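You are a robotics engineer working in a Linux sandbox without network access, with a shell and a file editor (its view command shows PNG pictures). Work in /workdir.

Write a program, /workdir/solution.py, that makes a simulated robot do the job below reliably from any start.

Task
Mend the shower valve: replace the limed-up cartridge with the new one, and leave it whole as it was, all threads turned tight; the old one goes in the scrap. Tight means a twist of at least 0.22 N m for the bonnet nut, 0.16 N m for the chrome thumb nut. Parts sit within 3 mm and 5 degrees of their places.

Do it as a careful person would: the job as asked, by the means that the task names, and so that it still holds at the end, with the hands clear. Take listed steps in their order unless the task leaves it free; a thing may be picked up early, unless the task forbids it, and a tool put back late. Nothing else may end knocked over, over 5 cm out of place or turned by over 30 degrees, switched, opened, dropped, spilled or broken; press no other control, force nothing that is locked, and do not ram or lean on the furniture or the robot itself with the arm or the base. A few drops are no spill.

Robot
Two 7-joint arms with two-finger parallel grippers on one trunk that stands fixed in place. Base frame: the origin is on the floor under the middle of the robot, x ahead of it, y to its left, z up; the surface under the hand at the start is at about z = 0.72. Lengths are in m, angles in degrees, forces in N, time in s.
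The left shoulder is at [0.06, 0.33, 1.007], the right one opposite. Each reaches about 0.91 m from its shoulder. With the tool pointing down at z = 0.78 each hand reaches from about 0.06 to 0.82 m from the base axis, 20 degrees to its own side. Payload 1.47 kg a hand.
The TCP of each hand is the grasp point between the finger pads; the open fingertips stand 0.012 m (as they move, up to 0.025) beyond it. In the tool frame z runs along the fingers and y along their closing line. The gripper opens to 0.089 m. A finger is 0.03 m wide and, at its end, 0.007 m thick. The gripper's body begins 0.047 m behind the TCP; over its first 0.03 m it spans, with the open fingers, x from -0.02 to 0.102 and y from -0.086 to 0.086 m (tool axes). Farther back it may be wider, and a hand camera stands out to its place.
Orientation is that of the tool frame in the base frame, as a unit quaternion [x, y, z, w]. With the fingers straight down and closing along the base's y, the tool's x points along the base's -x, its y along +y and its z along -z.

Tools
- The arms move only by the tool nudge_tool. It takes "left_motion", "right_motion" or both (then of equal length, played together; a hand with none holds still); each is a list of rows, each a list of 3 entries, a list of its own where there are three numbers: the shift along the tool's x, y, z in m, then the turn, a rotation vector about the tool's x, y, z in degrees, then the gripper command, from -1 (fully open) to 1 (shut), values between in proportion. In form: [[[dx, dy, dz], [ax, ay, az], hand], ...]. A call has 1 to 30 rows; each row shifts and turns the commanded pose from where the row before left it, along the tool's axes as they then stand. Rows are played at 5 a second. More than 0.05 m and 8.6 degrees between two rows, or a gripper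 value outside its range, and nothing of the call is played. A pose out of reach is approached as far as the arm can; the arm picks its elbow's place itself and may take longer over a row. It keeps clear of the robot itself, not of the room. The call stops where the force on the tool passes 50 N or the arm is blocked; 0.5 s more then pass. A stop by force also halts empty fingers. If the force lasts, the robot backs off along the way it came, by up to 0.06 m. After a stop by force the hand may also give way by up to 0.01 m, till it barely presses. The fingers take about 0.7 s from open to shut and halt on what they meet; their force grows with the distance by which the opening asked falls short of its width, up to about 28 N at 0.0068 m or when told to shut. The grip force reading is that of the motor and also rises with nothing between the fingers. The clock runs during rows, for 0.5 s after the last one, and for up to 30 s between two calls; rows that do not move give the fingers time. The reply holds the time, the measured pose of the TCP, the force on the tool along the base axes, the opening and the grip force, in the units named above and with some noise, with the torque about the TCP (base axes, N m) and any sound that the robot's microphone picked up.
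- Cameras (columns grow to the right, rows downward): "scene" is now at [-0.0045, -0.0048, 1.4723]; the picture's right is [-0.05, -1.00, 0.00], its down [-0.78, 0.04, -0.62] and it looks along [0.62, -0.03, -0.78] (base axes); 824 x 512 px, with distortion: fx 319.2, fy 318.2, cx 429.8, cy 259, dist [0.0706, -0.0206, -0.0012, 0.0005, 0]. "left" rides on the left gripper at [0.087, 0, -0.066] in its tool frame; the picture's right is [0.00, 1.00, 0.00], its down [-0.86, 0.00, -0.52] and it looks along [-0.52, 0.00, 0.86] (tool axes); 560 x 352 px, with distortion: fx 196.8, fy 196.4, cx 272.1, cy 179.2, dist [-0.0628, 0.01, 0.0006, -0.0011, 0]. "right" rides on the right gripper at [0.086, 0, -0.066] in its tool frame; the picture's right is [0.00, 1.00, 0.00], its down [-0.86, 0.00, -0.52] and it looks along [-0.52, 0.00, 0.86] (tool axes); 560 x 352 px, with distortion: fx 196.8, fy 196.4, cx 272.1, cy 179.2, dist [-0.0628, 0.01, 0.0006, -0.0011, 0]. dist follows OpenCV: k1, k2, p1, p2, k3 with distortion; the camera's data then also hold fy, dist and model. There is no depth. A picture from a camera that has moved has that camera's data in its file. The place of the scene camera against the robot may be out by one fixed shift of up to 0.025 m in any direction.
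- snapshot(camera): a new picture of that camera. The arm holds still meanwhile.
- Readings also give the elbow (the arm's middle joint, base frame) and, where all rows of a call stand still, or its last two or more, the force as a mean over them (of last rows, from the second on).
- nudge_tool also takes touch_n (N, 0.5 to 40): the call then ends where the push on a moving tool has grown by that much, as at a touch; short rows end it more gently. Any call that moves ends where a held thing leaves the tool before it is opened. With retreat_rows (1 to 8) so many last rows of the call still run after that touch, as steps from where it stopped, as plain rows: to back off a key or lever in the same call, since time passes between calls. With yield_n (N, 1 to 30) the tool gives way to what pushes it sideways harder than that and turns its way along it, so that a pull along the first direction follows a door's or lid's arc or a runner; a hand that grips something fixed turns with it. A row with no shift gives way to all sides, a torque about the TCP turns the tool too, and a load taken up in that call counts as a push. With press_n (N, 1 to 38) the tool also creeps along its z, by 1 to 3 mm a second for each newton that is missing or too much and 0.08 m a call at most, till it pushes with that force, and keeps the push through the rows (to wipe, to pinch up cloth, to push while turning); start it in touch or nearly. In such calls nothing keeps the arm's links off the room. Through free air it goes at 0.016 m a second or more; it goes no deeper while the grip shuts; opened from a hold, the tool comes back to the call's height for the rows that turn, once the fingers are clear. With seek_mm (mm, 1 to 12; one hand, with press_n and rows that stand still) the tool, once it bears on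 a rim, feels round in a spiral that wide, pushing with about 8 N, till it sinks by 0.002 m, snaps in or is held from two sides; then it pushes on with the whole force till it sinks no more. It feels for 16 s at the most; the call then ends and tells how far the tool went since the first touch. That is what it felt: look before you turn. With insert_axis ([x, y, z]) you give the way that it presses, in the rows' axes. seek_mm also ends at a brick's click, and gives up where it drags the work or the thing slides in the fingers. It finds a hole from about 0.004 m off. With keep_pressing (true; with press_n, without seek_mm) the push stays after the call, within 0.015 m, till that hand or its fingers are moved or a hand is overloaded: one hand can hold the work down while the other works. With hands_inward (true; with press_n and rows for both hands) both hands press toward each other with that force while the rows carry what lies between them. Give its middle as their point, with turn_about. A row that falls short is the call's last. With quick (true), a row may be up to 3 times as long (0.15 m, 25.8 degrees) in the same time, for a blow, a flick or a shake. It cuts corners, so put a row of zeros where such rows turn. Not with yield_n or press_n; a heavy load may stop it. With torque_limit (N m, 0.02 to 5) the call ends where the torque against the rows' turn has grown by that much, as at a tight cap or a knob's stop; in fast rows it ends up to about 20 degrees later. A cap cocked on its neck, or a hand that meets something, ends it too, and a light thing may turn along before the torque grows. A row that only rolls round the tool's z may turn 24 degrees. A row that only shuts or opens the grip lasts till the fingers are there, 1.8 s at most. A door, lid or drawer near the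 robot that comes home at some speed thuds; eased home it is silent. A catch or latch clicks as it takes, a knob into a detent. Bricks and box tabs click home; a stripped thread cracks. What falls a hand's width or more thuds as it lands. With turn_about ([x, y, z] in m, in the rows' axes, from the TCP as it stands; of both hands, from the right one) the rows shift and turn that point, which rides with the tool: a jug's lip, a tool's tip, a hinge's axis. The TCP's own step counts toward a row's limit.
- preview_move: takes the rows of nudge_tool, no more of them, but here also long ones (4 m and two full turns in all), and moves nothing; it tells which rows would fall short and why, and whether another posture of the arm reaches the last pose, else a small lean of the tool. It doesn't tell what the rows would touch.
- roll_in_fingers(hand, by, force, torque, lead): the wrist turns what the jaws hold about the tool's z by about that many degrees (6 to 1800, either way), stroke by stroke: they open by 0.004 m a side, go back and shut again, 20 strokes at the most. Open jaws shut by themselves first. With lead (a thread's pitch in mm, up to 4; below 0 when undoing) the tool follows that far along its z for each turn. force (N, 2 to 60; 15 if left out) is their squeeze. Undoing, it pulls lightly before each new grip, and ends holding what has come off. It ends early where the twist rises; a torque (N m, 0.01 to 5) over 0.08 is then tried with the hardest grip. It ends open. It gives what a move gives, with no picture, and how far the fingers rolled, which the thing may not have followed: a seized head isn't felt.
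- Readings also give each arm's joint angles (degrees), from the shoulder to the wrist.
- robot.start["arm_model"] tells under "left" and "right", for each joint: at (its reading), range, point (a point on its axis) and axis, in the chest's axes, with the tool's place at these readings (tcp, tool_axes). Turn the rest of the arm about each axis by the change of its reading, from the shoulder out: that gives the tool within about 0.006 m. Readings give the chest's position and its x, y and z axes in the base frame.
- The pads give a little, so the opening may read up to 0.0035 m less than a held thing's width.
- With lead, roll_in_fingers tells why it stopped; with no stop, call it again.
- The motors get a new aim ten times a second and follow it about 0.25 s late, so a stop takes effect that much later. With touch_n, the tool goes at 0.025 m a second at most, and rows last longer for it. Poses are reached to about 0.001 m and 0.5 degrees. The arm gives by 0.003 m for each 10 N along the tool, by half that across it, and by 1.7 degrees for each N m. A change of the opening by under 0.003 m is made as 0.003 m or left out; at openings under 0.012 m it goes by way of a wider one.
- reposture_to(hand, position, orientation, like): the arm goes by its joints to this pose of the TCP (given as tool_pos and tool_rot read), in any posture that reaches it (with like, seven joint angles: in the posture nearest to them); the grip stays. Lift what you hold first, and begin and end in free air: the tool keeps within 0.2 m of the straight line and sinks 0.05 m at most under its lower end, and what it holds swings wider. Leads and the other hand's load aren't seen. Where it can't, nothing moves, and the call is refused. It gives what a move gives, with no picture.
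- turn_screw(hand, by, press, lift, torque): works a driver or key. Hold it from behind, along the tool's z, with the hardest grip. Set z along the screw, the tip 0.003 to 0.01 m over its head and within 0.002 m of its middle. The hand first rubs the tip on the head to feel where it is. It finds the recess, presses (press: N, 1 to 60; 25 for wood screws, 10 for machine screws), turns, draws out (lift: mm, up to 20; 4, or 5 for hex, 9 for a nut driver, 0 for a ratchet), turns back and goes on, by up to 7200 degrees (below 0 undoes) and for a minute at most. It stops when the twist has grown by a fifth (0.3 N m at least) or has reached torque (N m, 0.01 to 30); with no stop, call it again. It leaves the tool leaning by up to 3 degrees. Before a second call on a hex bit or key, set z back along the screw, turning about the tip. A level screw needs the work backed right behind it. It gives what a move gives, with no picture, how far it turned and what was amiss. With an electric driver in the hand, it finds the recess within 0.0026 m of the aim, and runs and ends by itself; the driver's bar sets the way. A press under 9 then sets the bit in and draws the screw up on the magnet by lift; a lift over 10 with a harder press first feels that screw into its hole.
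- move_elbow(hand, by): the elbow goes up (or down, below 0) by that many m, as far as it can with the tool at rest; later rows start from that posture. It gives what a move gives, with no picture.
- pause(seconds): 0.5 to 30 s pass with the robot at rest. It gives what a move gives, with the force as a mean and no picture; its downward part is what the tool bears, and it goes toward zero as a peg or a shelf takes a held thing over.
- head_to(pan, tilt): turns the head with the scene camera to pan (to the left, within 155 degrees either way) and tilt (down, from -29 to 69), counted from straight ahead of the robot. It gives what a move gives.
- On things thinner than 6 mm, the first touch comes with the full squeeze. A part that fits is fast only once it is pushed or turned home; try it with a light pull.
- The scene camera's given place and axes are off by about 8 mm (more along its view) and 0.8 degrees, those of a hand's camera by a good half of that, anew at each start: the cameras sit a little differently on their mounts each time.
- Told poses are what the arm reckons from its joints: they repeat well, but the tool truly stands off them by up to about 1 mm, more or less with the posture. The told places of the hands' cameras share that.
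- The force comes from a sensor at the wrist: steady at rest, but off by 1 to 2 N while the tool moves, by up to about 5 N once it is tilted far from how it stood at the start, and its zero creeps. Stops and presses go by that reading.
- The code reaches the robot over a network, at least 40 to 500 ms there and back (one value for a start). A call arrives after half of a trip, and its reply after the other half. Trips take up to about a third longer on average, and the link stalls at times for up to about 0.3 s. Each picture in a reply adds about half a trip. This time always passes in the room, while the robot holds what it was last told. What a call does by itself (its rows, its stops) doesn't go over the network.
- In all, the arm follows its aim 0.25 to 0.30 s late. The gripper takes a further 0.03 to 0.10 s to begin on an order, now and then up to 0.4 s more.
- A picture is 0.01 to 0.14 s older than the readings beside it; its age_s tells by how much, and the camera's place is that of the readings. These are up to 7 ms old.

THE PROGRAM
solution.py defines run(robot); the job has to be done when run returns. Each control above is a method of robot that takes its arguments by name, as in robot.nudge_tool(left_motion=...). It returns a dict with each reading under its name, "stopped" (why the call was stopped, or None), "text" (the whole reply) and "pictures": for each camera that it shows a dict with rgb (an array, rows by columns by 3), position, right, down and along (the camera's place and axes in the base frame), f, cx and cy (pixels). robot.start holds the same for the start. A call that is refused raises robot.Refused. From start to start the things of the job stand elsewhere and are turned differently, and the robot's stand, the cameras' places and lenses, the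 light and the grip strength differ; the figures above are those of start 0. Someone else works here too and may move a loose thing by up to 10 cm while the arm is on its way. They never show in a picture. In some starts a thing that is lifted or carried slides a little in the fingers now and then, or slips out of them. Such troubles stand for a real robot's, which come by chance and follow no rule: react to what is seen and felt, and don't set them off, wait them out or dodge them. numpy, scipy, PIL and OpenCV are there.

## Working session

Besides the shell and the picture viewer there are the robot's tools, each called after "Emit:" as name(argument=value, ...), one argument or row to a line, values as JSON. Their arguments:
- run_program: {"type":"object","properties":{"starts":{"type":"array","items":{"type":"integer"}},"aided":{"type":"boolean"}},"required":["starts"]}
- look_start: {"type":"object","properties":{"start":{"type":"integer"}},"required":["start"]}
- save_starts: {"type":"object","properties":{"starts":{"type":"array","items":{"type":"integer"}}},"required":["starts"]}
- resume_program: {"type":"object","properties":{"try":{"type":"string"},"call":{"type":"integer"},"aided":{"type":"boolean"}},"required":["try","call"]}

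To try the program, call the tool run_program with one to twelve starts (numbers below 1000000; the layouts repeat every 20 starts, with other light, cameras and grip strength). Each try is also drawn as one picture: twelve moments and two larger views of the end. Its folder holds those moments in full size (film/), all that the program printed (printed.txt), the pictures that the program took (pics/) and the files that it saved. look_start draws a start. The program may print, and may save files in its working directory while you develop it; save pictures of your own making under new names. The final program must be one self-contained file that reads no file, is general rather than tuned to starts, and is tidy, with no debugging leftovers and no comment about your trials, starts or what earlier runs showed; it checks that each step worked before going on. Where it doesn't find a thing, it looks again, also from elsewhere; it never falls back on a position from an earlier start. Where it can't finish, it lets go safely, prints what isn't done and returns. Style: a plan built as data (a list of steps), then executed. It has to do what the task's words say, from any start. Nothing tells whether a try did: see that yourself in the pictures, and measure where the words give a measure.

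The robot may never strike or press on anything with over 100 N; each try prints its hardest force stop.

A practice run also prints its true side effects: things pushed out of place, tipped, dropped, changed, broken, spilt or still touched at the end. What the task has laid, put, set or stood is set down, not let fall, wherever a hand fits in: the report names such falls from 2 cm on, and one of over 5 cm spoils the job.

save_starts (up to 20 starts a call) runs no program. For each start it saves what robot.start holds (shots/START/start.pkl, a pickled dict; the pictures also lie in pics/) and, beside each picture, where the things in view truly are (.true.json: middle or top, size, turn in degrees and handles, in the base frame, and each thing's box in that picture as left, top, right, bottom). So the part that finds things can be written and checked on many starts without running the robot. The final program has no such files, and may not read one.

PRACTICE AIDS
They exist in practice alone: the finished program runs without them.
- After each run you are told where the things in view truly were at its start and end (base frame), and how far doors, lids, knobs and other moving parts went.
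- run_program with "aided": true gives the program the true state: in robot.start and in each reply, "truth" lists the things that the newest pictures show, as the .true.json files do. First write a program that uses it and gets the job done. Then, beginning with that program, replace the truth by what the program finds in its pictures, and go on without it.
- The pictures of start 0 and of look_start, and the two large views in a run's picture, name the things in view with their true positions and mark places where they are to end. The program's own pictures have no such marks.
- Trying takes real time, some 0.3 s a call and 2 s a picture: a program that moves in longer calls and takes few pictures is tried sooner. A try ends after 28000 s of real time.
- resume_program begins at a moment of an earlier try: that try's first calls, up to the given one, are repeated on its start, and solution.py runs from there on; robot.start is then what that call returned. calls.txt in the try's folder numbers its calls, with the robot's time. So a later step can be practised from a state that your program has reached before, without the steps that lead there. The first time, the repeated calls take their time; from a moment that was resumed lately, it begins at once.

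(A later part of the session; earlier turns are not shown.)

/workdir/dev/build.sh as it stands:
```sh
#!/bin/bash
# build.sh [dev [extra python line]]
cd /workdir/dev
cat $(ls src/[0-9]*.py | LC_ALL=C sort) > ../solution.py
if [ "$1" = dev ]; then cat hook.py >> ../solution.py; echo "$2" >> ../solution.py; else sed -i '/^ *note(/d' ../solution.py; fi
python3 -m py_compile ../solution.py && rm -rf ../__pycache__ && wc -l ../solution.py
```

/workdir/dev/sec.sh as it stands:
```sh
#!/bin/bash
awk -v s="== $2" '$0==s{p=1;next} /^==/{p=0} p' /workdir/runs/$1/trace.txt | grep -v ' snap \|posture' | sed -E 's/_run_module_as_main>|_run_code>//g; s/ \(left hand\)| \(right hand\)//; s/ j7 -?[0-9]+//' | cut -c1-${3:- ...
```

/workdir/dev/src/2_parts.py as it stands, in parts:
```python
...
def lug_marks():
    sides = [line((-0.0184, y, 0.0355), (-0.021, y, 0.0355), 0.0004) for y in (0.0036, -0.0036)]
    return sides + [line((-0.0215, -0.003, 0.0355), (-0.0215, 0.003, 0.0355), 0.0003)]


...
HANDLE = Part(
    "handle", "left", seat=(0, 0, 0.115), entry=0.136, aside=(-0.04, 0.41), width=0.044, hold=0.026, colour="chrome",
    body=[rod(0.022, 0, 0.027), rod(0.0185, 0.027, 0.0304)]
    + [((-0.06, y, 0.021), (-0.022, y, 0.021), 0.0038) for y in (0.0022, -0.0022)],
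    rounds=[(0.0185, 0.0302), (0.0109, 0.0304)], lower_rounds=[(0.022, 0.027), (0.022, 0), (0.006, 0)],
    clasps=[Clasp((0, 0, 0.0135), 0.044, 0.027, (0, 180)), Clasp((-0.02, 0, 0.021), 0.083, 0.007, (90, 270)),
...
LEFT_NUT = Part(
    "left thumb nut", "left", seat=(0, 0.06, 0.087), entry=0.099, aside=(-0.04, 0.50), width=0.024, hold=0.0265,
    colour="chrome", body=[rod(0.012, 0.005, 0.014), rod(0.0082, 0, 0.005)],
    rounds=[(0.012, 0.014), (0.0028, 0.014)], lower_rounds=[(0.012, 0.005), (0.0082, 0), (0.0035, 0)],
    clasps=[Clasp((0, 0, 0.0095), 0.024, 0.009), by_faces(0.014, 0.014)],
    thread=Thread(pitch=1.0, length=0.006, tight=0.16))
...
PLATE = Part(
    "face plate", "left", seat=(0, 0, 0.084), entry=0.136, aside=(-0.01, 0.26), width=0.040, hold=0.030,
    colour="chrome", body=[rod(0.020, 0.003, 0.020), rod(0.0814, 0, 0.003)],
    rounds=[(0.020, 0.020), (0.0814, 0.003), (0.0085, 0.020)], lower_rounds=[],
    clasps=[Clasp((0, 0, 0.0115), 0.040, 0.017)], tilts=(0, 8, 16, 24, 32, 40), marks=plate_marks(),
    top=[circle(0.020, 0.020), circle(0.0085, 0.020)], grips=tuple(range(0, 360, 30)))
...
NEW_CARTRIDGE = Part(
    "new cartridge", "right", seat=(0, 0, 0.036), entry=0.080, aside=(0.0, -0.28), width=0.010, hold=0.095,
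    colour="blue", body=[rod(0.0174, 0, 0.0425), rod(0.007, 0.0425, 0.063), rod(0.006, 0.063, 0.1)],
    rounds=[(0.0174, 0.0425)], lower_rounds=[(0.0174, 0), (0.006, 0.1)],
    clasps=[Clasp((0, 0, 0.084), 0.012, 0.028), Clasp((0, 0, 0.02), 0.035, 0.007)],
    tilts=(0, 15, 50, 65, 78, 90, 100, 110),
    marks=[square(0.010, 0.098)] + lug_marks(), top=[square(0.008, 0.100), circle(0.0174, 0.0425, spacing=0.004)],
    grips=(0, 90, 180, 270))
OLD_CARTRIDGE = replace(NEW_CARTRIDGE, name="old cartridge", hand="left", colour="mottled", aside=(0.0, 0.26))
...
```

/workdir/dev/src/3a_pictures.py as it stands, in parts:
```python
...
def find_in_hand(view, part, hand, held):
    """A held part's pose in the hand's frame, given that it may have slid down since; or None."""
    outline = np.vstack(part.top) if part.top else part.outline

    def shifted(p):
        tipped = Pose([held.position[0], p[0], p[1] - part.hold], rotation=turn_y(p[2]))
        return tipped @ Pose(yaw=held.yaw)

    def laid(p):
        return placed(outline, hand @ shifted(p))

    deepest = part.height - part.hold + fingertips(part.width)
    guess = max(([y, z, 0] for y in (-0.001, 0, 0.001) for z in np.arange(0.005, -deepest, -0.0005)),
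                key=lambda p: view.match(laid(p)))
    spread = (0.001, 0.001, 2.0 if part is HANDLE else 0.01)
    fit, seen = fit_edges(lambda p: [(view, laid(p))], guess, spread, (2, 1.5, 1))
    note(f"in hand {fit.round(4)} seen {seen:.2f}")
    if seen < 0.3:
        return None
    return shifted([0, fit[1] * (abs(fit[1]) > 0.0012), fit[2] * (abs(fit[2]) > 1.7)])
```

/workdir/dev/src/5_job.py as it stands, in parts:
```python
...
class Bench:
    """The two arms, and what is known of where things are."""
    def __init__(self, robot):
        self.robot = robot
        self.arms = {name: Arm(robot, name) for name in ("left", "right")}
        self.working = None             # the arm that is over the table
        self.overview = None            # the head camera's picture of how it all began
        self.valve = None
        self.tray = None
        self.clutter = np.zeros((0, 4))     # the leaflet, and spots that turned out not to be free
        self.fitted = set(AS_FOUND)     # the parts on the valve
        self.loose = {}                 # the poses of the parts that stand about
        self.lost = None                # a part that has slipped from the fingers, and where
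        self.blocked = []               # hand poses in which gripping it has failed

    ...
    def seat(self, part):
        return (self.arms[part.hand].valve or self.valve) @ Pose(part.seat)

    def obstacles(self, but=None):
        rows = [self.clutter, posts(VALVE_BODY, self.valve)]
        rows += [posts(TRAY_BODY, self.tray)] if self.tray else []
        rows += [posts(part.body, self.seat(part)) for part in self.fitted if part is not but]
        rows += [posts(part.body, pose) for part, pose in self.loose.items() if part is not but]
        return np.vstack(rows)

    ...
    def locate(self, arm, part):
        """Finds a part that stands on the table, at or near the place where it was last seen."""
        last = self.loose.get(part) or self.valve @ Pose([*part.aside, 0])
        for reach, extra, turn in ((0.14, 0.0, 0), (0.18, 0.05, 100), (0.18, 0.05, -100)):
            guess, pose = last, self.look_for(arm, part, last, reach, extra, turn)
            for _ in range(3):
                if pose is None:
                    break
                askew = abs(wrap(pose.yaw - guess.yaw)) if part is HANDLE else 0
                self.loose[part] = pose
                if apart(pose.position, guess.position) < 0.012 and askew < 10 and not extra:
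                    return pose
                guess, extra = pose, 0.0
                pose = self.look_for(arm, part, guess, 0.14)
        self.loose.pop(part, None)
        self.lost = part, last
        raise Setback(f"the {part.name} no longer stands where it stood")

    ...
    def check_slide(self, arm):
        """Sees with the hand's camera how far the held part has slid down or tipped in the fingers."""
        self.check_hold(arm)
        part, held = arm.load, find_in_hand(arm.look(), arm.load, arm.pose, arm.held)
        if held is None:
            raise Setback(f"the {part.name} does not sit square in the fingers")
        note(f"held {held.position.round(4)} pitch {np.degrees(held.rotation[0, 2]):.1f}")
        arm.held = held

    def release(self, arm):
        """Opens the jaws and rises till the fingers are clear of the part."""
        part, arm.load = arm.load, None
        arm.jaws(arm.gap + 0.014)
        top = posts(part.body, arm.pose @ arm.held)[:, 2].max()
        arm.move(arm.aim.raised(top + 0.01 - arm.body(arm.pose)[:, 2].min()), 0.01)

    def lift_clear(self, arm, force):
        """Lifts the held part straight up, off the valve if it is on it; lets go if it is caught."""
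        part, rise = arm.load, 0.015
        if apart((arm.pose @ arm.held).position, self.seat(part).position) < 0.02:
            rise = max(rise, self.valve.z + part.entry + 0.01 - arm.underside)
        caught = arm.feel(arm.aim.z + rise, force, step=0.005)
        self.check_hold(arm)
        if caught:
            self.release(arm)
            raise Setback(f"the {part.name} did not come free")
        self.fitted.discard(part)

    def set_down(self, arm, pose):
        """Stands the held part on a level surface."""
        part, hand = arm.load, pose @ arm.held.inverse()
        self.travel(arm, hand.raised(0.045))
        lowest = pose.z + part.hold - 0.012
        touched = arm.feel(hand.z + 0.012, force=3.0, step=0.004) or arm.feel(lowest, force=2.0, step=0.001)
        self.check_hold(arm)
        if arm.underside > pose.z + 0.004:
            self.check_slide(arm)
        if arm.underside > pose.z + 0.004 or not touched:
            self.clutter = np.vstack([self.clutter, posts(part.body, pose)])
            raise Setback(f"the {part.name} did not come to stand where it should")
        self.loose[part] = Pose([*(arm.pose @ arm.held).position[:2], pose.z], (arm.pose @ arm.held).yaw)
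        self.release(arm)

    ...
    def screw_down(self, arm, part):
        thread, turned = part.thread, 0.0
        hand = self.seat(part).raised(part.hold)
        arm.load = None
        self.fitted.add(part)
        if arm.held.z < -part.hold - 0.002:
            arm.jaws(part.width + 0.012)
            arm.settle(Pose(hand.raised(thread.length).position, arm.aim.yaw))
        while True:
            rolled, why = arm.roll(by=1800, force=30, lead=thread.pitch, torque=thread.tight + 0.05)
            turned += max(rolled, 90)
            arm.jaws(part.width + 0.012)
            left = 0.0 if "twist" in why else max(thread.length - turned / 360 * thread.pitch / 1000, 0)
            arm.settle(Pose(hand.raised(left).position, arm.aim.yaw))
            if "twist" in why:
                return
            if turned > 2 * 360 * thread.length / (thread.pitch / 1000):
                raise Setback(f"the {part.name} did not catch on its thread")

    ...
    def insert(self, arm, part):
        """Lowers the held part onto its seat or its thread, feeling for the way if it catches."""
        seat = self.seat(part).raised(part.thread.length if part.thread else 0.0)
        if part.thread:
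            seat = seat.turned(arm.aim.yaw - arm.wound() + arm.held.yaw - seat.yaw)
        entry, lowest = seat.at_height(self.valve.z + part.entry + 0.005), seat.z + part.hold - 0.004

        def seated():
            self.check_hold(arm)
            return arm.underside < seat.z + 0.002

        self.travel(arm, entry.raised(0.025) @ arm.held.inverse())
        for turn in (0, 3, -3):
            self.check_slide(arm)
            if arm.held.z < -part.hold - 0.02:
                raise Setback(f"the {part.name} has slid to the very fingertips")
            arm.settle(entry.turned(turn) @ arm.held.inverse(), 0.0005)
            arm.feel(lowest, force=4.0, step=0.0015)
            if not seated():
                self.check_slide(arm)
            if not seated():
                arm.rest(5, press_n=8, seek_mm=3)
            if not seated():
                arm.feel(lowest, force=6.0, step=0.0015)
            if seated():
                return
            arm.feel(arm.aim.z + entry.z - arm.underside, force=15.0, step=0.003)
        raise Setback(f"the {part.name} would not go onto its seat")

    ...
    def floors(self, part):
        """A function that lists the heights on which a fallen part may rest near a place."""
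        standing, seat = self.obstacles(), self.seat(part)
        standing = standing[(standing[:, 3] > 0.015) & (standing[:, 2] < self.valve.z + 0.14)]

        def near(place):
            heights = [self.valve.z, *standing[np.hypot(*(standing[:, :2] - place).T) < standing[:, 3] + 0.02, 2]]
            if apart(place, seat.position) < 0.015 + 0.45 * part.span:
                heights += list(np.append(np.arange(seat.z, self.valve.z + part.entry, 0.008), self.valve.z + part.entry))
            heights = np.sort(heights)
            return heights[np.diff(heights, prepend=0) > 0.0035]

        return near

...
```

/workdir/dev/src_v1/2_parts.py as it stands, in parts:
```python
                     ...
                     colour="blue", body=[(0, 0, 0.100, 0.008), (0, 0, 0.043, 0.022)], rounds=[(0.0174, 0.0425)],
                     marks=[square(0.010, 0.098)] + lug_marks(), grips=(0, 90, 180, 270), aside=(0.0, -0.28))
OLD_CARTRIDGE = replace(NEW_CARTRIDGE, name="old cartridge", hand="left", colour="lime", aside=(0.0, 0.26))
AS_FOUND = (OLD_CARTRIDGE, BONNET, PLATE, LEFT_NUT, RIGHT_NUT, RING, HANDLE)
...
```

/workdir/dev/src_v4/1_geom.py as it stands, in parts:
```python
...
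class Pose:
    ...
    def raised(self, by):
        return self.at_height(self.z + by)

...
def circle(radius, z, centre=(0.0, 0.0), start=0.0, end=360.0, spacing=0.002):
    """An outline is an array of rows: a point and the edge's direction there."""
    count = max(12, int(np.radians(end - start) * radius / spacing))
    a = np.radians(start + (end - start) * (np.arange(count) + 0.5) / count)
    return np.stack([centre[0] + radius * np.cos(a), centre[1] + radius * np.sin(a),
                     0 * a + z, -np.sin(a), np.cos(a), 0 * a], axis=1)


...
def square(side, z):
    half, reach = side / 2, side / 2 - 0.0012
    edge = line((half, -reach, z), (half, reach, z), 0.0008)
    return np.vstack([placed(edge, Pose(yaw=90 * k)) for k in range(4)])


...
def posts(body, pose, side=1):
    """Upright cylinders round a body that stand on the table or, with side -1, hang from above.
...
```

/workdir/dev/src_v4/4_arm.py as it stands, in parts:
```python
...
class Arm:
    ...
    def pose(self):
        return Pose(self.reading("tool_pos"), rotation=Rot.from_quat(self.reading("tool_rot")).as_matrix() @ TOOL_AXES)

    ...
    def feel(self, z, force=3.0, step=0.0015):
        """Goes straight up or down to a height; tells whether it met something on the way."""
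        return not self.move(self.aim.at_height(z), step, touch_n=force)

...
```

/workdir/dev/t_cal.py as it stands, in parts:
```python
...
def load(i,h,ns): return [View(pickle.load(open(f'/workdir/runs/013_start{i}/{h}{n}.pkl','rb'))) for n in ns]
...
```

```bash
cd /workdir/dev; python3 - <<'E'
def sub(f,a,b,n=1):
    s=open('src/'+f).read(); assert s.count(a)==n,(f,a,s.count(a)); open('src/'+f,'w').write(s.replace(a,b))
sub('2_parts.py','''    marks=[square(0.010, 0.098)] + lug_marks(), top=[square(0.008, 0.100), circle(0.0174, 0.0425, spacing=0.004)],
    grips=(0, 90, 180, 270))''','''    marks=[square(0.010, 0.098)] + lug_marks(), grips=(0, 90, 180, 270),
    top=[square(0.008, 0.100), circle(0.0174, 0.0425), circle(0.0075, 0.043, spacing=0.001)])''')
sub('3a_pictures.py',"np.arange(0.005, -deepest, -0.0005)","np.arange(0.002, -deepest, -0.0005)")
sub('5_job.py','''        if held is None:
            raise''','''        if held is None:
            self.lost = part, arm.pose @ arm.held
            raise''')
sub('5_job.py','''            self.clutter = np.vstack([self.clutter, posts(part.body, pose)])
''','''            self.clutter = np.vstack([self.clutter, posts(part.body, pose)])
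            self.lost = part, pose
''')
sub('5_job.py',"# a part that has slipped from the fingers, and where","# a part whose pose is no longer known, and its last one")
sub('5_job.py','''                self.loose[part] = pose
            else:
                self.lost = part, pose''','''                self.loose[part] = Pose(pose.position, (pose if part is HANDLE else self.lost[1]).yaw)
            else:
                self.lost = part, pose''')
sub('5_job.py','''                heights += list(np.append(np.arange(seat.z, self.valve.z + part.entry, 0.008), self.valve.z + part.entry))
''','''                heights += [*np.arange(seat.z, entry, 0.008), entry]
''')
sub('5_job.py','''        standing, seat = self.obstacles(), self.seat(part)
''','''        standing, seat, entry = self.obstacles(), self.seat(part), self.valve.z + part.entry
''')
E
cat > x_blind.py <<'E'
_fih, _count = find_in_hand, {}
def find_in_hand(view, part, hand, held):
    r = _fih(view, part, hand, held)
    if part.name in _count: return r
    if part in (NEW_CARTRIDGE, LEFT_NUT, PLATE): return r and r.raised(0.006)
    return None
_ld = Bench.lay_down
def _ld2(self, arm, pitch):
    _count[arm.load.name] = 1; return _ld(self, arm, pitch)
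Bench.lay_down = _ld2
E
./build.sh dev "$(cat x_blind.py)"
```

```text
1799 ../solution.py
```

Emit:
run_program(
  starts=[50,41],
  aided=true,
)

```text
start 50: the program ran to its end; ended at 2306 s after 708 calls; force stops 2, the hardest at 66 N; side effects: none; picture: runs/033_start50/film.png
truly, at the start (base frame, m): new cartridge middle [0.72, -0.066, 0.77], turned 66.0 degrees; face plate middle [0.575, 0.05, 0.814], turned -90.0 degrees; shower handle middle [0.555, 0.05, 0.85], turned -90.0 degrees; chrome thumb nut middle [0.575, 0.11, 0.814], turned -90.0 degrees; chrome thumb nut middle [0.575, -0.01, 0.814], turned -90.0 degrees; scrap top [0.735, 0.41, 0.724], turned -90.0 degrees
truly, at the end (base frame, m): face plate middle [0.575, 0.05, 0.814], turned -89.0 degrees; shower handle middle [0.555, 0.05, 0.85], turned -89.0 degrees; chrome thumb nut middle [0.575, 0.11, 0.814], turned 69.0 degrees; chrome thumb nut middle [0.575, -0.01, 0.814], turned -134.0 degrees; limed-up cartridge middle [0.738, 0.406, 0.774], turned 60.0 degrees; scrap top [0.735, 0.41, 0.724], turned -90.0 degrees
fit the new cartridge: the new cartridge would not go onto its seat
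fit the new cartridge: the new cartridge did not come to stand where it should
screw on the bonnet nut: the bonnet nut does not sit square in the fingers
fit the face plate: the face plate would not go onto its seat
fit the face plate: the face plate did not come to stand where it should
screw on the right thumb nut: the right thumb nut does not sit square in the fingers
screw on the left thumb nut: the left thumb nut would not go onto its seat
screw on the left thumb nut: the left arm was stopped on its way
screw on the left thumb nut: the left thumb nut slipped out of the fingers
screw on the left thumb nut: the fingers met something on their way down to the left thumb nut
screw on the left thumb nut: the left thumb nut would not go onto its seat
screw on the left thumb nut: the left thumb nut did not come to stand where it should
fit the stop ring: the stop ring does not sit square in the fingers
fit the handle: the handle does not sit square in the fingers
The valve is mended.

start 41: the program ran to its end; ended at 2512 s after 739 calls; force stops 0; side effects: none; picture: runs/033_start41/film.png
truly, at the start (base frame, m): new cartridge middle [0.62, -0.126, 0.77], turned 96.0 degrees; face plate middle [0.575, 0.05, 0.814], turned -90.0 degrees; shower handle middle [0.555, 0.05, 0.85], turned -90.0 degrees; chrome thumb nut middle [0.575, 0.11, 0.814], turned -90.0 degrees; chrome thumb nut middle [0.575, -0.01, 0.814], turned -90.0 degrees; scrap top [0.735, 0.41, 0.724], turned -90.0 degrees; shower valve leaflet middle [0.819, -0.01, 0.853], turned -92.0 degrees
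truly, at the end (base frame, m): face plate middle [0.576, 0.049, 0.814], turned -90.0 degrees; shower handle middle [0.556, 0.049, 0.85], turned -90.0 degrees; chrome thumb nut middle [0.575, 0.11, 0.814], turned 70.0 degrees; chrome thumb nut middle [0.575, -0.01, 0.814], turned 31.0 degrees; limed-up cartridge middle [0.737, 0.407, 0.774], turned 60.0 degrees; scrap top [0.735, 0.41, 0.724], turned -90.0 degrees
fit the new cartridge: the new cartridge would not go onto its seat
fit the new cartridge: the new cartridge did not come to stand where it should
screw on the bonnet nut: the bonnet nut does not sit square in the fingers
fit the face plate: the face plate would not go onto its seat
fit the face plate: the face plate did not come to stand where it should
screw on the right thumb nut: the right thumb nut does not sit square in the fingers
screw on the left thumb nut: the left thumb nut would not go onto its seat
screw on the left thumb nut: the left thumb nut slipped out of the fingers
screw on the left thumb nut: the left thumb nut would not go onto its seat
screw on the left thumb nut: the left thumb nut did not come to stand where it should
fit the stop ring: the stop ring does not sit square in the fingers
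fit the handle: the handle does not sit square in the fingers
The valve is mended.
```

```bash
cd /workdir/dev; ./sec.sh 033_start50 "screw on the left thumb nut" 190 | sed -n 9,75p; echo; ./sec.sh 033_start41 "screw on the left thumb nut" 190 | grep -B8 -A8 'would not go' | head -20
```

```text
454 t1647 l fit>grip>settle p 0.5336 0.5498 0.7467 e -0.2 0.3 120.3 F 0.5 -0.1 0.0 Tz 0.01 g 0.0403 0 
455 t1648 l fit>grip>jaws p 0.5336 0.5497 0.7466 e -0.2 0.3 120.3 F 0.5 -0.2 0.0 Tz 0.01 g 0.0248 28 
456 t1653 l fit>insert>travel p 0.5743 0.1097 0.8776 e 0.5 0.1 -160.0 F 0.4 0.1 -0.5 Tz 0.01 g 0.0248 28 
        T chrome thumb nut 0.574 0.109 0.858 y4 t1
      * in hand [ 0.0003  0.0005 -0.    ] seen 0.77
      * held [ 0.0003  0.     -0.0205] pitch 0.0
458 t1654 l fit>insert>settle p 0.5748 0.1096 0.8462 e 0.5 0.1 -160.0 F 0.6 -0.1 -0.4 Tz 0.02 g 0.0248 28 
        T chrome thumb nut 0.575 0.109 0.827 y4 t1
459 t1655 l fit>insert>settle p 0.5754 0.1099 0.8450 e 0.0 0.2 -160.0 F 0.6 -0.1 -0.4 Tz 0.02 g 0.0248 28 
460 t1656 l fit>insert>settle p 0.5754 0.1098 0.8453 e 0.0 0.2 -160.0 F 0.6 -0.1 -0.3 Tz 0.02 g 0.0248 28 
461 t1657 l fit>insert>settle p 0.5747 0.1104 0.8445 e 0.0 0.2 -160.0 F 1.3 -0.5 -0.2 Tz 0.02 g 0.0248 27 
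        T chrome thumb nut 0.574 0.110 0.825 y4 t0
        T chrome thumb nut 0.575 -0.010 0.814 y-134 t0
462 t1658 l fit>insert>feel p 0.5751 0.1100 0.8400 e 0.0 0.2 -160.0 F 2.0 -0.8 0.2 Tz 0.01 g 0.0248 28 stopped in row 4: touch
        T chrome thumb nut 0.575 0.110 0.820 y3 t0
      * in hand [ 0.0001  0.0001 -0.    ] seen 0.78
      * held [ 0.0003  0.     -0.0205] pitch 0.0
464 t1666 l fit>insert p 0.5748 0.1101 0.8395 e 0.5 1.0 -159.3 F 1.4 -0.8 0.1 Tz 0.02 g 0.0248 28 the left tool went since the first touch: [-0.0003, 0.0001, -0.0005] | stopped in row 5: it 
465 t1668 l fit>insert>feel p 0.5748 0.1100 0.8395 e 0.5 1.0 -159.3 F 0.6 -0.4 0.5 Tz 0.01 g 0.0248 28 stopped in row 3: touch
466 t1668 l fit>insert>feel p 0.5746 0.1104 0.8443 e 0.4 0.9 -159.3 F 0.4 -0.1 -0.4 Tz 0.00 g 0.0248 28 
      * in hand [ 0.0003  0.001  -0.    ] seen 0.71
      * held [ 0.0003  0.     -0.0205] pitch 0.0
468 t1670 l fit>insert>settle p 0.5750 0.1102 0.8443 e 0.1 -0.0 -157.3 F 0.5 -0.2 -0.2 Tz 0.00 g 0.0248 28 
469 t1671 l fit>insert>feel p 0.5753 0.1099 0.8398 e 0.1 -0.0 -157.3 F 0.7 0.1 0.4 Tz 0.00 g 0.0248 28 stopped in row 6: touch
      * in hand [0.0001 0.0005 0.    ] seen 0.79
      * held [ 0.0003  0.     -0.0205] pitch 0.0
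471 t1684 l fit>insert p 0.5735 0.1094 0.8389 e 0.4 0.7 -156.9 F 0.5 -0.5 0.2 Tz 0.01 g 0.0245 27 the left tool went since the first touch: [-0.0016, -0.0005, -0.0007] | stopped in row 5: it
        T chrome thumb nut 0.575 0.110 0.820 y-4 t0
472 t1685 l fit>insert>feel p 0.5735 0.1094 0.8389 e 0.5 0.7 -156.8 F 0.6 -0.2 0.3 Tz 0.02 g 0.0245 28 stopped in row 3: touch
473 t1686 l fit>insert>feel p 0.5735 0.1094 0.8390 e 0.4 0.7 -156.8 F 6.2 -2.6 -10.4 Tz 0.02 g 0.0245 28 
      * in hand [ 0.0004  0.0002 -0.    ] seen 0.73
      * held [ 0.0003  0.     -0.0205] pitch 0.0
475 t1687 l fit>insert>settle p 0.5737 0.1094 0.8391 e -0.4 -0.1 -163.0 F 1.9 -3.0 -8.7 Tz 0.03 g 0.0245 28 
        T chrome thumb nut 0.575 0.110 0.820 y-10 t0
        T chrome thumb nut 0.575 -0.010 0.814 y-134 t0
476 t1688 l fit>insert>settle p 0.5738 0.1093 0.8392 e -0.4 -0.2 -163.1 F 4.3 -4.0 -13.9 Tz 0.03 g 0.0245 28 
477 t1688 l fit>insert>settle p 0.5737 0.1093 0.8395 e -0.6 -0.4 -163.1 F 6.2 -6.4 -19.4 Tz 0.03 g 0.0245 28 
478 t1689 l fit>insert>settle p 0.5736 0.1094 0.8400 e -0.0 -0.3 -163.3 F 6.5 -6.8 -23.3 Tz 0.03 g 0.0245 28 
479 t1691 l fit>insert>feel p 0.5736 0.1094 0.8400 e -0.2 -0.4 -163.3 F 0.3 -0.3 -0.7 Tz 0.02 g 0.0245 28 stopped in row 5: touch
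      * in hand [ 0.0005 -0.0015 -0.0001] seen 0.60
      * held [ 0.0003  0.     -0.022 ] pitch 0.0
481 t1699 l fit>insert p 0.5733 0.1094 0.8396 e 0.5 0.7 -162.7 F 0.8 -0.5 -0.3 Tz 0.01 g 0.0241 28 the left tool went since the first touch: [-0.0003, 0.0001, -0.0004] | stopped in row 5: it
482 t1701 l fit>insert>feel p 0.5733 0.1094 0.8396 e 0.5 0.7 -162.7 F 0.3 -0.1 0.3 Tz 0.00 g 0.0241 28 stopped in row 3: touch
483 t1702 l fit>insert>feel p 0.5733 0.1095 0.8396 e 0.4 0.6 -162.7 F 6.0 -2.6 -10.8 Tz 0.00 g 0.0241 28 
      * PRINT screw on the left thumb nut: the left thumb nut would not go onto its seat
484 t1703 l back_off p 0.5732 0.1094 0.8402 e 0.2 0.5 -162.8 F 0.4 -0.5 -0.5 Tz 0.01 g 0.0241 28 stopped in row 4: touch
485 t1705 l put_aside>set_down>travel p 0.5726 0.1093 0.8409 e 0.1 0.2 -162.8 F 3.8 -1.0 -2.9 Tz 0.00 g 0.0241 28 stops so far: 1, the hardest at 66 N | stopped in row 3: the force on the to
        T chrome thumb nut 0.575 0.110 0.820 y-13 t0
486 t1706 l put_aside>set_down>travel p 0.5726 0.1092 0.8409 e 0.1 0.2 -162.8 F 0.5 0.3 -0.4 Tz 0.01 g 0.0241 28 stops so far: 1, the hardest at 66 N
      * PRINT screw on the left thumb nut: the left arm was stopped on its way
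487 t1707 l back_off p 0.5726 0.1091 0.8410 e -0.4 0.2 -162.8 F 0.4 0.0 -0.3 Tz 0.02 g 0.0241 28 stops so far: 1, the hardest at 66 N | stopped in row 4: touch
488 t1709 l put_aside>set_down>travel p 0.5707 0.1082 0.8525 e -0.3 0.3 -163.0 F 0.9 -0.1 1.1 Tz 0.01 g 0.0000 21 stops so far: 2, the hardest at 66 N | stopped in row 4: the force on the to
      * PRINT screw on the left thumb nut: the left thumb nut slipped out of the fingers
489 t1710 l back_off>jaws p 0.5705 0.1084 0.8523 e -0.5 0.1 -163.1 F 0.8 1.2 2.2 Tz 0.02 g 0.0136 0 stops so far: 2, the hardest at 66 N
490 t1712 l back_off p 0.5686 0.1078 0.8883 e -0.5 0.1 -163.1 F 0.5 0.0 0.0 Tz 0.01 g 0.0140 0 stops so far: 2, the hardest at 66 N
491 t1714 l search>leads>jaws p 0.5689 0.1077 0.8885 e -0.5 0.1 -163.1 F 0.3 0.0 0.2 Tz 0.01 g 0.0886 0 stops so far: 2, the hardest at 66 N
492 t1718 l examine>sightings>travel p 0.5889 0.1327 0.8928 e 0.4 -0.2 56.0 F 0.5 0.0 0.1 Tz 0.02 g 0.0886 0 stops so far: 2, the hardest at 66 N
494 t1722 l examine>sightings>travel p 0.5456 0.1190 0.8929 e -0.1 -0.4 161.2 F 0.6 -0.1 0.0 Tz 0.01 g 0.0886 0 stops so far: 2, the hardest at 66 N
496 t1726 l examine>sightings>travel p 0.5714 0.0804 0.8922 e -0.4 0.4 -93.7 F 0.5 0.0 0.0 Tz 0.01 g 0.0886 0 stops so far: 2, the hardest at 66 N
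      * close [0.5745, 0.1098, 0.8225, 328.9118, 0.0, -0.0] 0.63
498 t1732 l lift_off>grip>jaws p 0.5713 0.0804 0.8923 e -0.4 0.4 -93.8 F 0.5 0.0 0.0 Tz 0.02 g 0.0395 0 stops so far: 2, the hardest at 66 N
499 t1738 l lift_off>grip>travel p 0.5724 0.1092 0.8657 e -0.0 -0.3 104.6 F 0.5 0.0 0.1 Tz 0.01 g 0.0395 0 stops so far: 2, the hardest at 66 N
500 t1741 l lift_off>grip>feel p 0.5728 0.1094 0.8315 e -0.0 -0.3 104.7 F 0.4 0.1 0.3 Tz 0.02 g 0.0395 0 stops so far: 2, the hardest at 66 N | stopped in row 9: touch
      * PRINT screw on the left thumb nut: the fingers met something on their way down to the left thumb nut
501 t1743 l back_off p 0.5731 0.1094 0.8716 e -0.0 -0.3 104.7 F 0.5 0.1 -0.2 Tz 0.00 g 0.0395 0 stops so far: 2, the hardest at 66 N
502 t1744 l lift_off>grip>jaws p 0.5727 0.1093 0.8718 e -0.0 -0.3 104.7 F 0.5 0.1 -0.2 Tz 0.01 g 0.0395 0 stops so far: 2, the hardest at 66 N
503 t1745 l lift_off>grip>travel p 0.5750 0.1101 0.8697 e -0.0 0.3 105.2 F 0.6 -0.1 0.0 Tz 0.02 g 0.0395 0 stops so far: 2, the hardest at 66 N

        T chrome thumb nut 0.575 0.110 0.820 y-1 t0
        T chrome thumb nut 0.575 -0.010 0.814 y31 t0
      * in hand [-0.0002  0.0014 -0.    ] seen 0.77
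      * held [-0.0003  0.     -0.0191] pitch 0.0
471 t1745 l fit>insert p 0.5753 0.1107 0.8361 e 0.1 0.5 -159.7 F -2.5 1.4 7.0 Tz -0.03 g 0.0244 28 the left tool went since the first touch: [0.0004, 0.0002, -0.0014]
        T chrome thumb nut 0.575 0.110 0.820 y-7 t0
472 t1746 l fit>insert>feel p 0.5753 0.1107 0.8361 e 0.2 0.5 -160.5 F -4.3 2.4 10.5 Tz 0.02 g 0.0244 28 
473 t1747 l fit>insert>feel p 0.5753 0.1107 0.8361 e 0.2 0.5 -160.5 F 1.3 -0.1 0.1 Tz 0.03 g 0.0244 28 
      * PRINT screw on the left thumb nut: the left thumb nut would not go onto its seat
474 t1748 l back_off p 0.5751 0.1106 0.8366 e -0.0 0.5 -160.7 F 1.7 -0.8 -0.6 Tz 0.02 g 0.0241 28 stopped in row 4: touch
475 t1750 l put_aside>set_down>travel p 0.5704 0.1591 0.8661 e 0.2 0.2 -169.4 F 1.2 0.0 0.3 Tz 0.00 g 0.0000 21 stopped in row 5: the held thing left the tool; the commanded pose is now the 
        T chrome thumb nut 0.575 0.110 0.820 y-13 t0
      * PRINT screw on the left thumb nut: the left thumb nut slipped out of the fingers
476 t1752 l back_off>jaws p 0.5703 0.1590 0.8663 e 0.3 0.3 -169.4 F 1.3 0.2 0.1 Tz 0.00 g 0.0139 0 
477 t1754 l back_off p 0.5702 0.1593 0.9070 e 0.3 0.3 -169.4 F 1.4 0.4 -0.9 Tz 0.00 g 0.0139 0 
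478 t1756 l search>leads>jaws p 0.5701 0.1594 0.9065 e 0.3 0.3 -169.4 F 1.3 0.3 -0.5 Tz 0.00 g 0.0887 0 
479 t1760 l leads>clear_hands>withdraw p 0.3293 0.4198 1.0498 e -0.0 0.3 120.1 F 1.8 0.0 -0.5 Tz 0.01 g 0.0887 0 
--
572 t2010 l fit>insert>settle p 0.5746 0.1104 0.8439 e -0.1 -0.1 -163.1 F 1.3 0.2 -0.5 Tz 0.02 g 0.0241 27 
573 t2012 l fit>insert>feel p 0.5749 0.1105 0.8381 e -0.1 -0.1 -163.1 F 1.2 0.6 -0.1 Tz 0.02 g 0.0241 28 stopped in row 5: touch
```

```bash
cd /workdir/dev; python3 - <<'E'
def sub(f,a,b,n=1):
    s=open('src/'+f).read(); assert s.count(a)==n,(f,a,s.count(a)); open('src/'+f,'w').write(s.replace(a,b))
sub('5_job.py','''            if seated():
                return
            arm.feel(arm.aim.z + entry.z - arm.underside, force=15.0, step=0.003)
''','''            self.fitted.add(part)
            if seated():
                return
            self.lift_clear(arm, 12.0)
''')
sub('5_job.py','''        arm.load = None
        self.fitted.add(part)
''','''        arm.load = None
''')
sub('5_job.py','''        else:
            self.fitted.add(part)
            self.release(arm)
''','''        else:
            self.release(arm)
''')
E
sed -i 's/if part in (NEW_CARTRIDGE, LEFT_NUT, PLATE): return r and r.raised(0.006)/if part.thread or part in (RING, HANDLE): return r and r.raised(0.006)/; s/^    return None$/    return r/' x_blind.py; cat x_blind.py
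./build.sh dev "$(cat x_blind.py)"
```

```text
_fih, _count = find_in_hand, {}
def find_in_hand(view, part, hand, held):
    r = _fih(view, part, hand, held)
    if part.name in _count: return r
    if part.thread or part in (RING, HANDLE): return r and r.raised(0.006)
    return r
_ld = Bench.lay_down
def _ld2(self, arm, pitch):
    _count[arm.load.name] = 1; return _ld(self, arm, pitch)
Bench.lay_down = _ld2
1798 ../solution.py
```

Emit:
run_program(
  starts=[50,41],
  aided=true,
)

```text
start 50: the program ran to its end; ended at 2261 s after 483 calls; force stops 0; side effects: none; picture: runs/034_start50/film.png
truly, at the start (base frame, m): new cartridge middle [0.72, -0.066, 0.77], turned 66.0 degrees; face plate middle [0.575, 0.05, 0.814], turned -90.0 degrees; shower handle middle [0.555, 0.05, 0.85], turned -90.0 degrees; chrome thumb nut middle [0.575, 0.11, 0.814], turned -90.0 degrees; chrome thumb nut middle [0.575, -0.01, 0.814], turned -90.0 degrees; scrap top [0.735, 0.41, 0.724], turned -90.0 degrees
truly, at the end (base frame, m): new cartridge middle [0.574, 0.05, 0.806], turned -92.0 degrees; face plate middle [0.555, 0.329, 0.73], turned -90.0 degrees; stop ring middle [0.613, 0.47, 0.725], turned -30.0 degrees; shower handle middle [0.514, 0.47, 0.735], turned -90.0 degrees; bonnet nut middle [0.575, 0.05, 0.793], turned -161.0 degrees; chrome thumb nut middle [0.534, 0.55, 0.727], turned -76.0 degrees; chrome thumb nut middle [0.575, -0.21, 0.727], turned -60.0 degrees; limed-up cartridge middle [0.736, 0.407, 0.774], turned 60.0 degrees; scrap top [0.735, 0.41, 0.724], turned -90.0 degrees
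screw on the bonnet nut: the bonnet nut did not come free
screw on the bonnet nut: the bonnet nut did not come free
screw on the bonnet nut: the bonnet nut did not come free
screw on the bonnet nut: the bonnet nut did not come free
screw on the bonnet nut: the bonnet nut did not come free
screw on the bonnet nut: the bonnet nut did not come free
screw on the bonnet nut: the bonnet nut did not come free
screw on the bonnet nut: the bonnet nut did not come free
Stopped: 8 attempts failed. Not done: screw on the bonnet nut; fit the face plate; screw on the right thumb nut; screw on the left thumb nut; fit the stop ring; fit the handle; take the hands clear.

start 41: the program ran to its end; ended at 2375 s after 492 calls; force stops 0; side effects: none; picture: runs/034_start41/film.png
truly, at the start (base frame, m): new cartridge middle [0.62, -0.126, 0.77], turned 96.0 degrees; face plate middle [0.575, 0.05, 0.814], turned -90.0 degrees; shower handle middle [0.555, 0.05, 0.85], turned -90.0 degrees; chrome thumb nut middle [0.575, 0.11, 0.814], turned -90.0 degrees; chrome thumb nut middle [0.575, -0.01, 0.814], turned -90.0 degrees; scrap top [0.735, 0.41, 0.724], turned -90.0 degrees; shower valve leaflet middle [0.819, -0.01, 0.853], turned -92.0 degrees
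truly, at the end (base frame, m): new cartridge middle [0.574, 0.05, 0.806], turned -89.0 degrees; face plate middle [0.555, 0.331, 0.73], turned -90.0 degrees; stop ring middle [0.616, 0.47, 0.725], turned -30.0 degrees; shower handle middle [0.517, 0.471, 0.735], turned -90.0 degrees; bonnet nut middle [0.575, 0.05, 0.793], turned -65.0 degrees; chrome thumb nut middle [0.537, 0.55, 0.727], turned -76.0 degrees; chrome thumb nut middle [0.575, -0.211, 0.727], turned 90.0 degrees; limed-up cartridge middle [0.737, 0.407, 0.774], turned 60.0 degrees; scrap top [0.735, 0.41, 0.724], turned -90.0 degrees
screw on the bonnet nut: the bonnet nut did not come free
screw on the bonnet nut: the bonnet nut did not come free
screw on the bonnet nut: the bonnet nut did not come free
screw on the bonnet nut: the bonnet nut did not come free
screw on the bonnet nut: the bonnet nut did not come free
screw on the bonnet nut: the bonnet nut did not come free
screw on the bonnet nut: the bonnet nut did not come free
screw on the bonnet nut: the bonnet nut did not come free
Stopped: 8 attempts failed. Not done: screw on the bonnet nut; fit the face plate; screw on the right thumb nut; screw on the left thumb nut; fit the stop ring; fit the handle; take the hands clear.
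```

```bash
cd /workdir/dev; ./sec.sh 034_start50 "screw on the bonnet nut" 230 | sed -n 8,75p
```

```text
187 t829 l fit>grip>settle p 0.6111 0.5703 0.7582 e -0.0 0.1 138.2 F 0.2 0.1 0.2 Tz 0.03 g 0.0693 0 
188 t831 l fit>grip>jaws p 0.6111 0.5703 0.7582 e -0.0 0.1 138.2 F 0.5 0.3 0.2 Tz 0.04 g 0.0549 28 
189 t837 l fit>insert>travel p 0.5743 0.0496 0.9244 e 0.1 0.3 -161.2 F 0.2 0.2 -1.4 Tz 0.03 g 0.0549 27 
        T bonnet nut 0.575 0.050 0.901 y1 t0
      * in hand [ 0.0001  0.0006 -0.0004] seen 0.70
      * held [-0.0002  0.     -0.032 ] pitch 0.0
191 t838 l fit>insert>settle p 0.5747 0.0498 0.8927 e -0.1 0.4 -161.2 F 0.5 0.0 -1.4 Tz 0.03 g 0.0549 28 
        T bonnet nut 0.575 0.050 0.869 y1 t0
192 t839 l fit>insert>settle p 0.5747 0.0498 0.8932 e -0.1 0.4 -161.2 F 0.3 0.1 -1.4 Tz 0.03 g 0.0549 28 
193 t846 l fit>insert>feel p 0.5745 0.0495 0.8487 e -0.1 0.4 -161.2 F 0.3 0.1 -1.5 Tz 0.03 g 0.0549 28 
        T bonnet nut 0.575 0.050 0.825 y1 t0
194 t851 l fit>insert>feel p 0.5746 0.0497 0.8169 e -0.1 0.4 -161.2 F 0.7 -0.4 -2.0 Tz 0.03 g 0.0549 28 stopped in row 23: touch
        T bonnet nut 0.575 0.050 0.793 y1 t0
      * in hand [ 0.0001  0.0006 -0.0002] seen 0.53
      * held [-0.0002  0.     -0.032 ] pitch 0.0
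196 t864 l fit>insert p 0.5737 0.0497 0.8159 e -0.2 2.1 -160.6 F -0.6 0.2 0.9 Tz 0.04 g 0.0549 28 the left tool went since the first touch: [-0.0006, -0.0003, -0.001] | stopped in row 5: it sank and bears again, or is held from tw
197 t865 l fit>insert>feel p 0.5737 0.0497 0.8159 e -0.2 2.1 -160.6 F -1.7 0.9 3.9 Tz 0.03 g 0.0549 27 
198 t867 l insert>lift_clear>feel p 0.5738 0.0495 0.8152 e -0.4 2.0 -160.7 F 2.3 -1.7 -2.8 Tz 0.01 g 0.0549 28 stopped in row 4: touch
199 t868 l lift_clear>release>jaws p 0.5739 0.0495 0.8163 e -0.3 2.0 -160.6 F 0.1 0.0 0.2 Tz 0.03 g 0.0683 0 
200 t869 l insert>lift_clear>release p 0.5739 0.0499 0.8435 e -0.4 2.0 -160.7 F 0.0 0.2 0.0 Tz 0.02 g 0.0683 0 
      * PRINT screw on the bonnet nut: the bonnet nut did not come free
201 t871 l back_off p 0.5740 0.0498 0.8836 e -0.3 2.0 -160.6 F 0.1 -0.1 0.1 Tz 0.02 g 0.0683 0 
202 t872 l lift_off>grip>jaws p 0.5741 0.0497 0.8834 e -0.4 2.0 -160.7 F 0.1 -0.1 0.0 Tz 0.02 g 0.0683 0 
203 t876 l lift_off>grip>travel p 0.5757 0.0495 0.8473 e 0.0 0.0 90.4 F 0.3 0.0 0.2 Tz 0.03 g 0.0683 0 
204 t879 l lift_off>grip>feel p 0.5751 0.0498 0.8141 e 0.2 -0.0 90.4 F 0.2 0.3 0.1 Tz 0.03 g 0.0683 0 
205 t880 l lift_off>grip>settle p 0.5751 0.0497 0.8132 e 0.0 0.0 90.4 F 0.1 0.0 0.3 Tz 0.03 g 0.0683 0 
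206 t881 l lift_off>grip>jaws p 0.5747 0.0496 0.8131 e 0.2 -0.0 90.4 F -2.6 0.7 1.3 Tz 0.04 g 0.0532 28 
207 t944 l lift_off>unscrew>roll p 0.5778 0.0492 0.8226 e 0.0 -1.0 -16.9 F -0.2 0.1 0.1 Tz 0.02 g 0.0672 0 fingers rolled: -791.0 | strokes: 6
208 t946 l lift_off>unscrew>jaws p 0.5778 0.0492 0.8226 e 0.0 -1.0 -16.9 F 0.0 0.1 0.1 Tz 0.03 g 0.0644 0 
209 t947 l lift_off>unscrew>settle p 0.5749 0.0501 0.8162 e -0.3 -0.2 -16.8 F 0.0 0.1 0.0 Tz 0.03 g 0.0644 0 
210 t992 l lift_off>unscrew>roll p 0.5748 0.0499 0.8189 e 0.1 0.2 -166.1 F 0.3 0.0 -0.1 Tz 0.03 g 0.0696 0 fingers rolled: -173.0 | strokes: 5 | stopped: it turns too hard, or the strokes slip, at about 0.97 N m
        T bonnet nut 0.575 0.050 0.793 y-2 t0
211 t993 l lift_off>unscrew>jaws p 0.5748 0.0499 0.8189 e 0.1 0.2 -166.1 F 0.3 0.0 0.0 Tz 0.03 g 0.0644 0 
212 t994 l lift_off>unscrew>settle p 0.5748 0.0499 0.8166 e 0.1 0.2 -166.1 F 0.2 0.1 -0.1 Tz 0.02 g 0.0644 0 
213 t1031 l lift_off>unscrew>roll p 0.5757 0.0502 0.8180 e 0.0 0.0 -165.7 F 0.2 0.2 0.1 Tz 0.02 g 0.0696 0 fingers rolled: -144.0 | strokes: 5 | stopped: it turns too hard, or the strokes slip, at about 0.95 N m
214 t1032 l lift_off>unscrew>jaws p 0.5757 0.0502 0.8180 e 0.0 0.1 -165.7 F 0.3 0.2 0.2 Tz 0.02 g 0.0644 0 
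215 t1033 l lift_off>unscrew>settle p 0.5746 0.0501 0.8169 e 0.0 0.0 -165.7 F 0.2 0.1 0.2 Tz 0.03 g 0.0644 0 
216 t1070 l lift_off>unscrew>roll p 0.5736 0.0495 0.8183 e -0.3 0.0 -165.6 F 0.3 0.0 0.1 Tz 0.02 g 0.0696 0 fingers rolled: -144.0 | strokes: 5 | stopped: it turns too hard, or the strokes slip, at about 1.06 N m
217 t1071 l lift_off>unscrew>jaws p 0.5736 0.0495 0.8183 e -0.3 0.0 -165.6 F 0.3 0.0 0.1 Tz 0.02 g 0.0644 0 
218 t1072 l lift_off>unscrew>settle p 0.5746 0.0496 0.8171 e -0.3 0.0 -165.6 F 0.2 0.1 0.1 Tz 0.02 g 0.0644 0 
219 t1112 l lift_off>unscrew>roll p 0.5745 0.0509 0.8234 e -0.5 0.1 -26.9 F 0.3 0.0 -1.8 Tz 0.02 g 0.0549 28 fingers rolled: -322.0 | strokes: 6 | stopped: it has come off its thread and is still held
        T bonnet nut 0.575 0.050 0.797 y168 t0
220 t1112 l lift_off>unscrew>jaws p 0.5744 0.0509 0.8236 e -0.5 0.1 -26.9 F 0.3 0.1 -1.7 Tz 0.02 g 0.0549 28 
221 t1117 l lift_off>lift_clear>feel p 0.5751 0.0507 0.9106 e -0.5 0.0 -26.9 F 0.3 -0.2 -1.6 Tz 0.02 g 0.0549 28 
        T bonnet nut 0.576 0.050 0.885 y168 t0
222 t1123 l put_aside>set_down>travel p 0.6107 0.5721 0.8098 e -0.1 -0.1 -59.5 F 0.4 0.1 -1.4 Tz 0.02 g 0.0549 28 
        T bonnet nut 0.611 0.571 0.784 y136 t0
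223 t1126 l put_aside>set_down>feel p 0.6110 0.5713 0.7764 e -0.1 -0.1 -59.5 F 0.3 0.2 -1.5 Tz 0.02 g 0.0549 28 
        T bonnet nut 0.612 0.570 0.751 y136 t0
224 t1130 l put_aside>set_down>feel p 0.6114 0.5715 0.7606 e -0.2 -0.1 -59.5 F 0.5 0.1 0.2 Tz 0.03 g 0.0549 28 stopped in row 18: touch
        T bonnet nut 0.612 0.571 0.735 y136 t0
225 t1131 l set_down>release>jaws p 0.6114 0.5714 0.7606 e -0.2 -0.1 -59.5 F 0.3 0.2 0.1 Tz 0.02 g 0.0683 0 
226 t1132 l put_aside>set_down>release p 0.6103 0.5710 0.7741 e -0.2 -0.1 -59.5 F 0.5 0.1 -0.1 Tz 0.03 g 0.0683 0 
227 t1138 l locate>look_for>travel p 0.5587 0.6220 0.8101 e -0.1 -0.0 135.6 F 0.6 0.2 0.1 Tz 0.03 g 0.0683 0 
      * located bonnet nut 0.6119 0.5702 yaw 3.5
229 t1139 l fit>grip>jaws p 0.5587 0.6220 0.8100 e -0.1 -0.0 135.6 F 0.6 0.1 0.0 Tz 0.03 g 0.0683 0 
230 t1141 l fit>grip>travel p 0.6110 0.5694 0.7927 e -0.1 -0.0 138.5 F 0.4 0.0 0.2 Tz 0.03 g 0.0683 0 
231 t1143 l fit>grip>feel p 0.6107 0.5695 0.7597 e -0.1 -0.0 138.5 F 0.5 0.0 0.4 Tz 0.03 g 0.0683 0 
232 t1144 l fit>grip>settle p 0.6106 0.5696 0.7589 e -0.1 -0.0 138.5 F 0.3 0.0 0.3 Tz 0.03 g 0.0683 0 
233 t1145 l fit>grip>settle p 0.6116 0.5706 0.7576 e -0.1 -0.0 138.5 F 0.4 0.0 0.3 Tz 0.02 g 0.0683 0 
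234 t1146 l fit>grip>settle p 0.6115 0.5696 0.7590 e -0.1 -0.0 138.5 F 0.4 0.1 0.2 Tz 0.03 g 0.0683 0 
235 t1146 l fit>grip>settle p 0.6127 0.5705 0.7575 e -0.1 -0.0 138.5 F 0.3 0.1 0.2 Tz 0.03 g 0.0683 0 
236 t1148 l fit>grip>jaws p 0.6127 0.5704 0.7577 e -0.1 -0.0 138.5 F 0.1 -0.2 0.4 Tz 0.03 g 0.0536 28 
237 t1154 l fit>insert>travel p 0.5755 0.0497 0.9215 e -0.2 0.0 -161.4 F 0.4 0.1 -1.4 Tz 0.02 g 0.0536 28 
        T bonnet nut 0.575 0.049 0.898 y-164 t0
      * in hand [ 0.0004  0.0011 -0.0004] seen 0.75
      * held [ 0.0004  0.     -0.032 ] pitch 0.0
239 t1155 l fit>insert>settle p 0.5750 0.0502 0.8910 e -0.2 0.2 -161.4 F 0.5 0.2 -1.2 Tz 0.03 g 0.0536 28 
```

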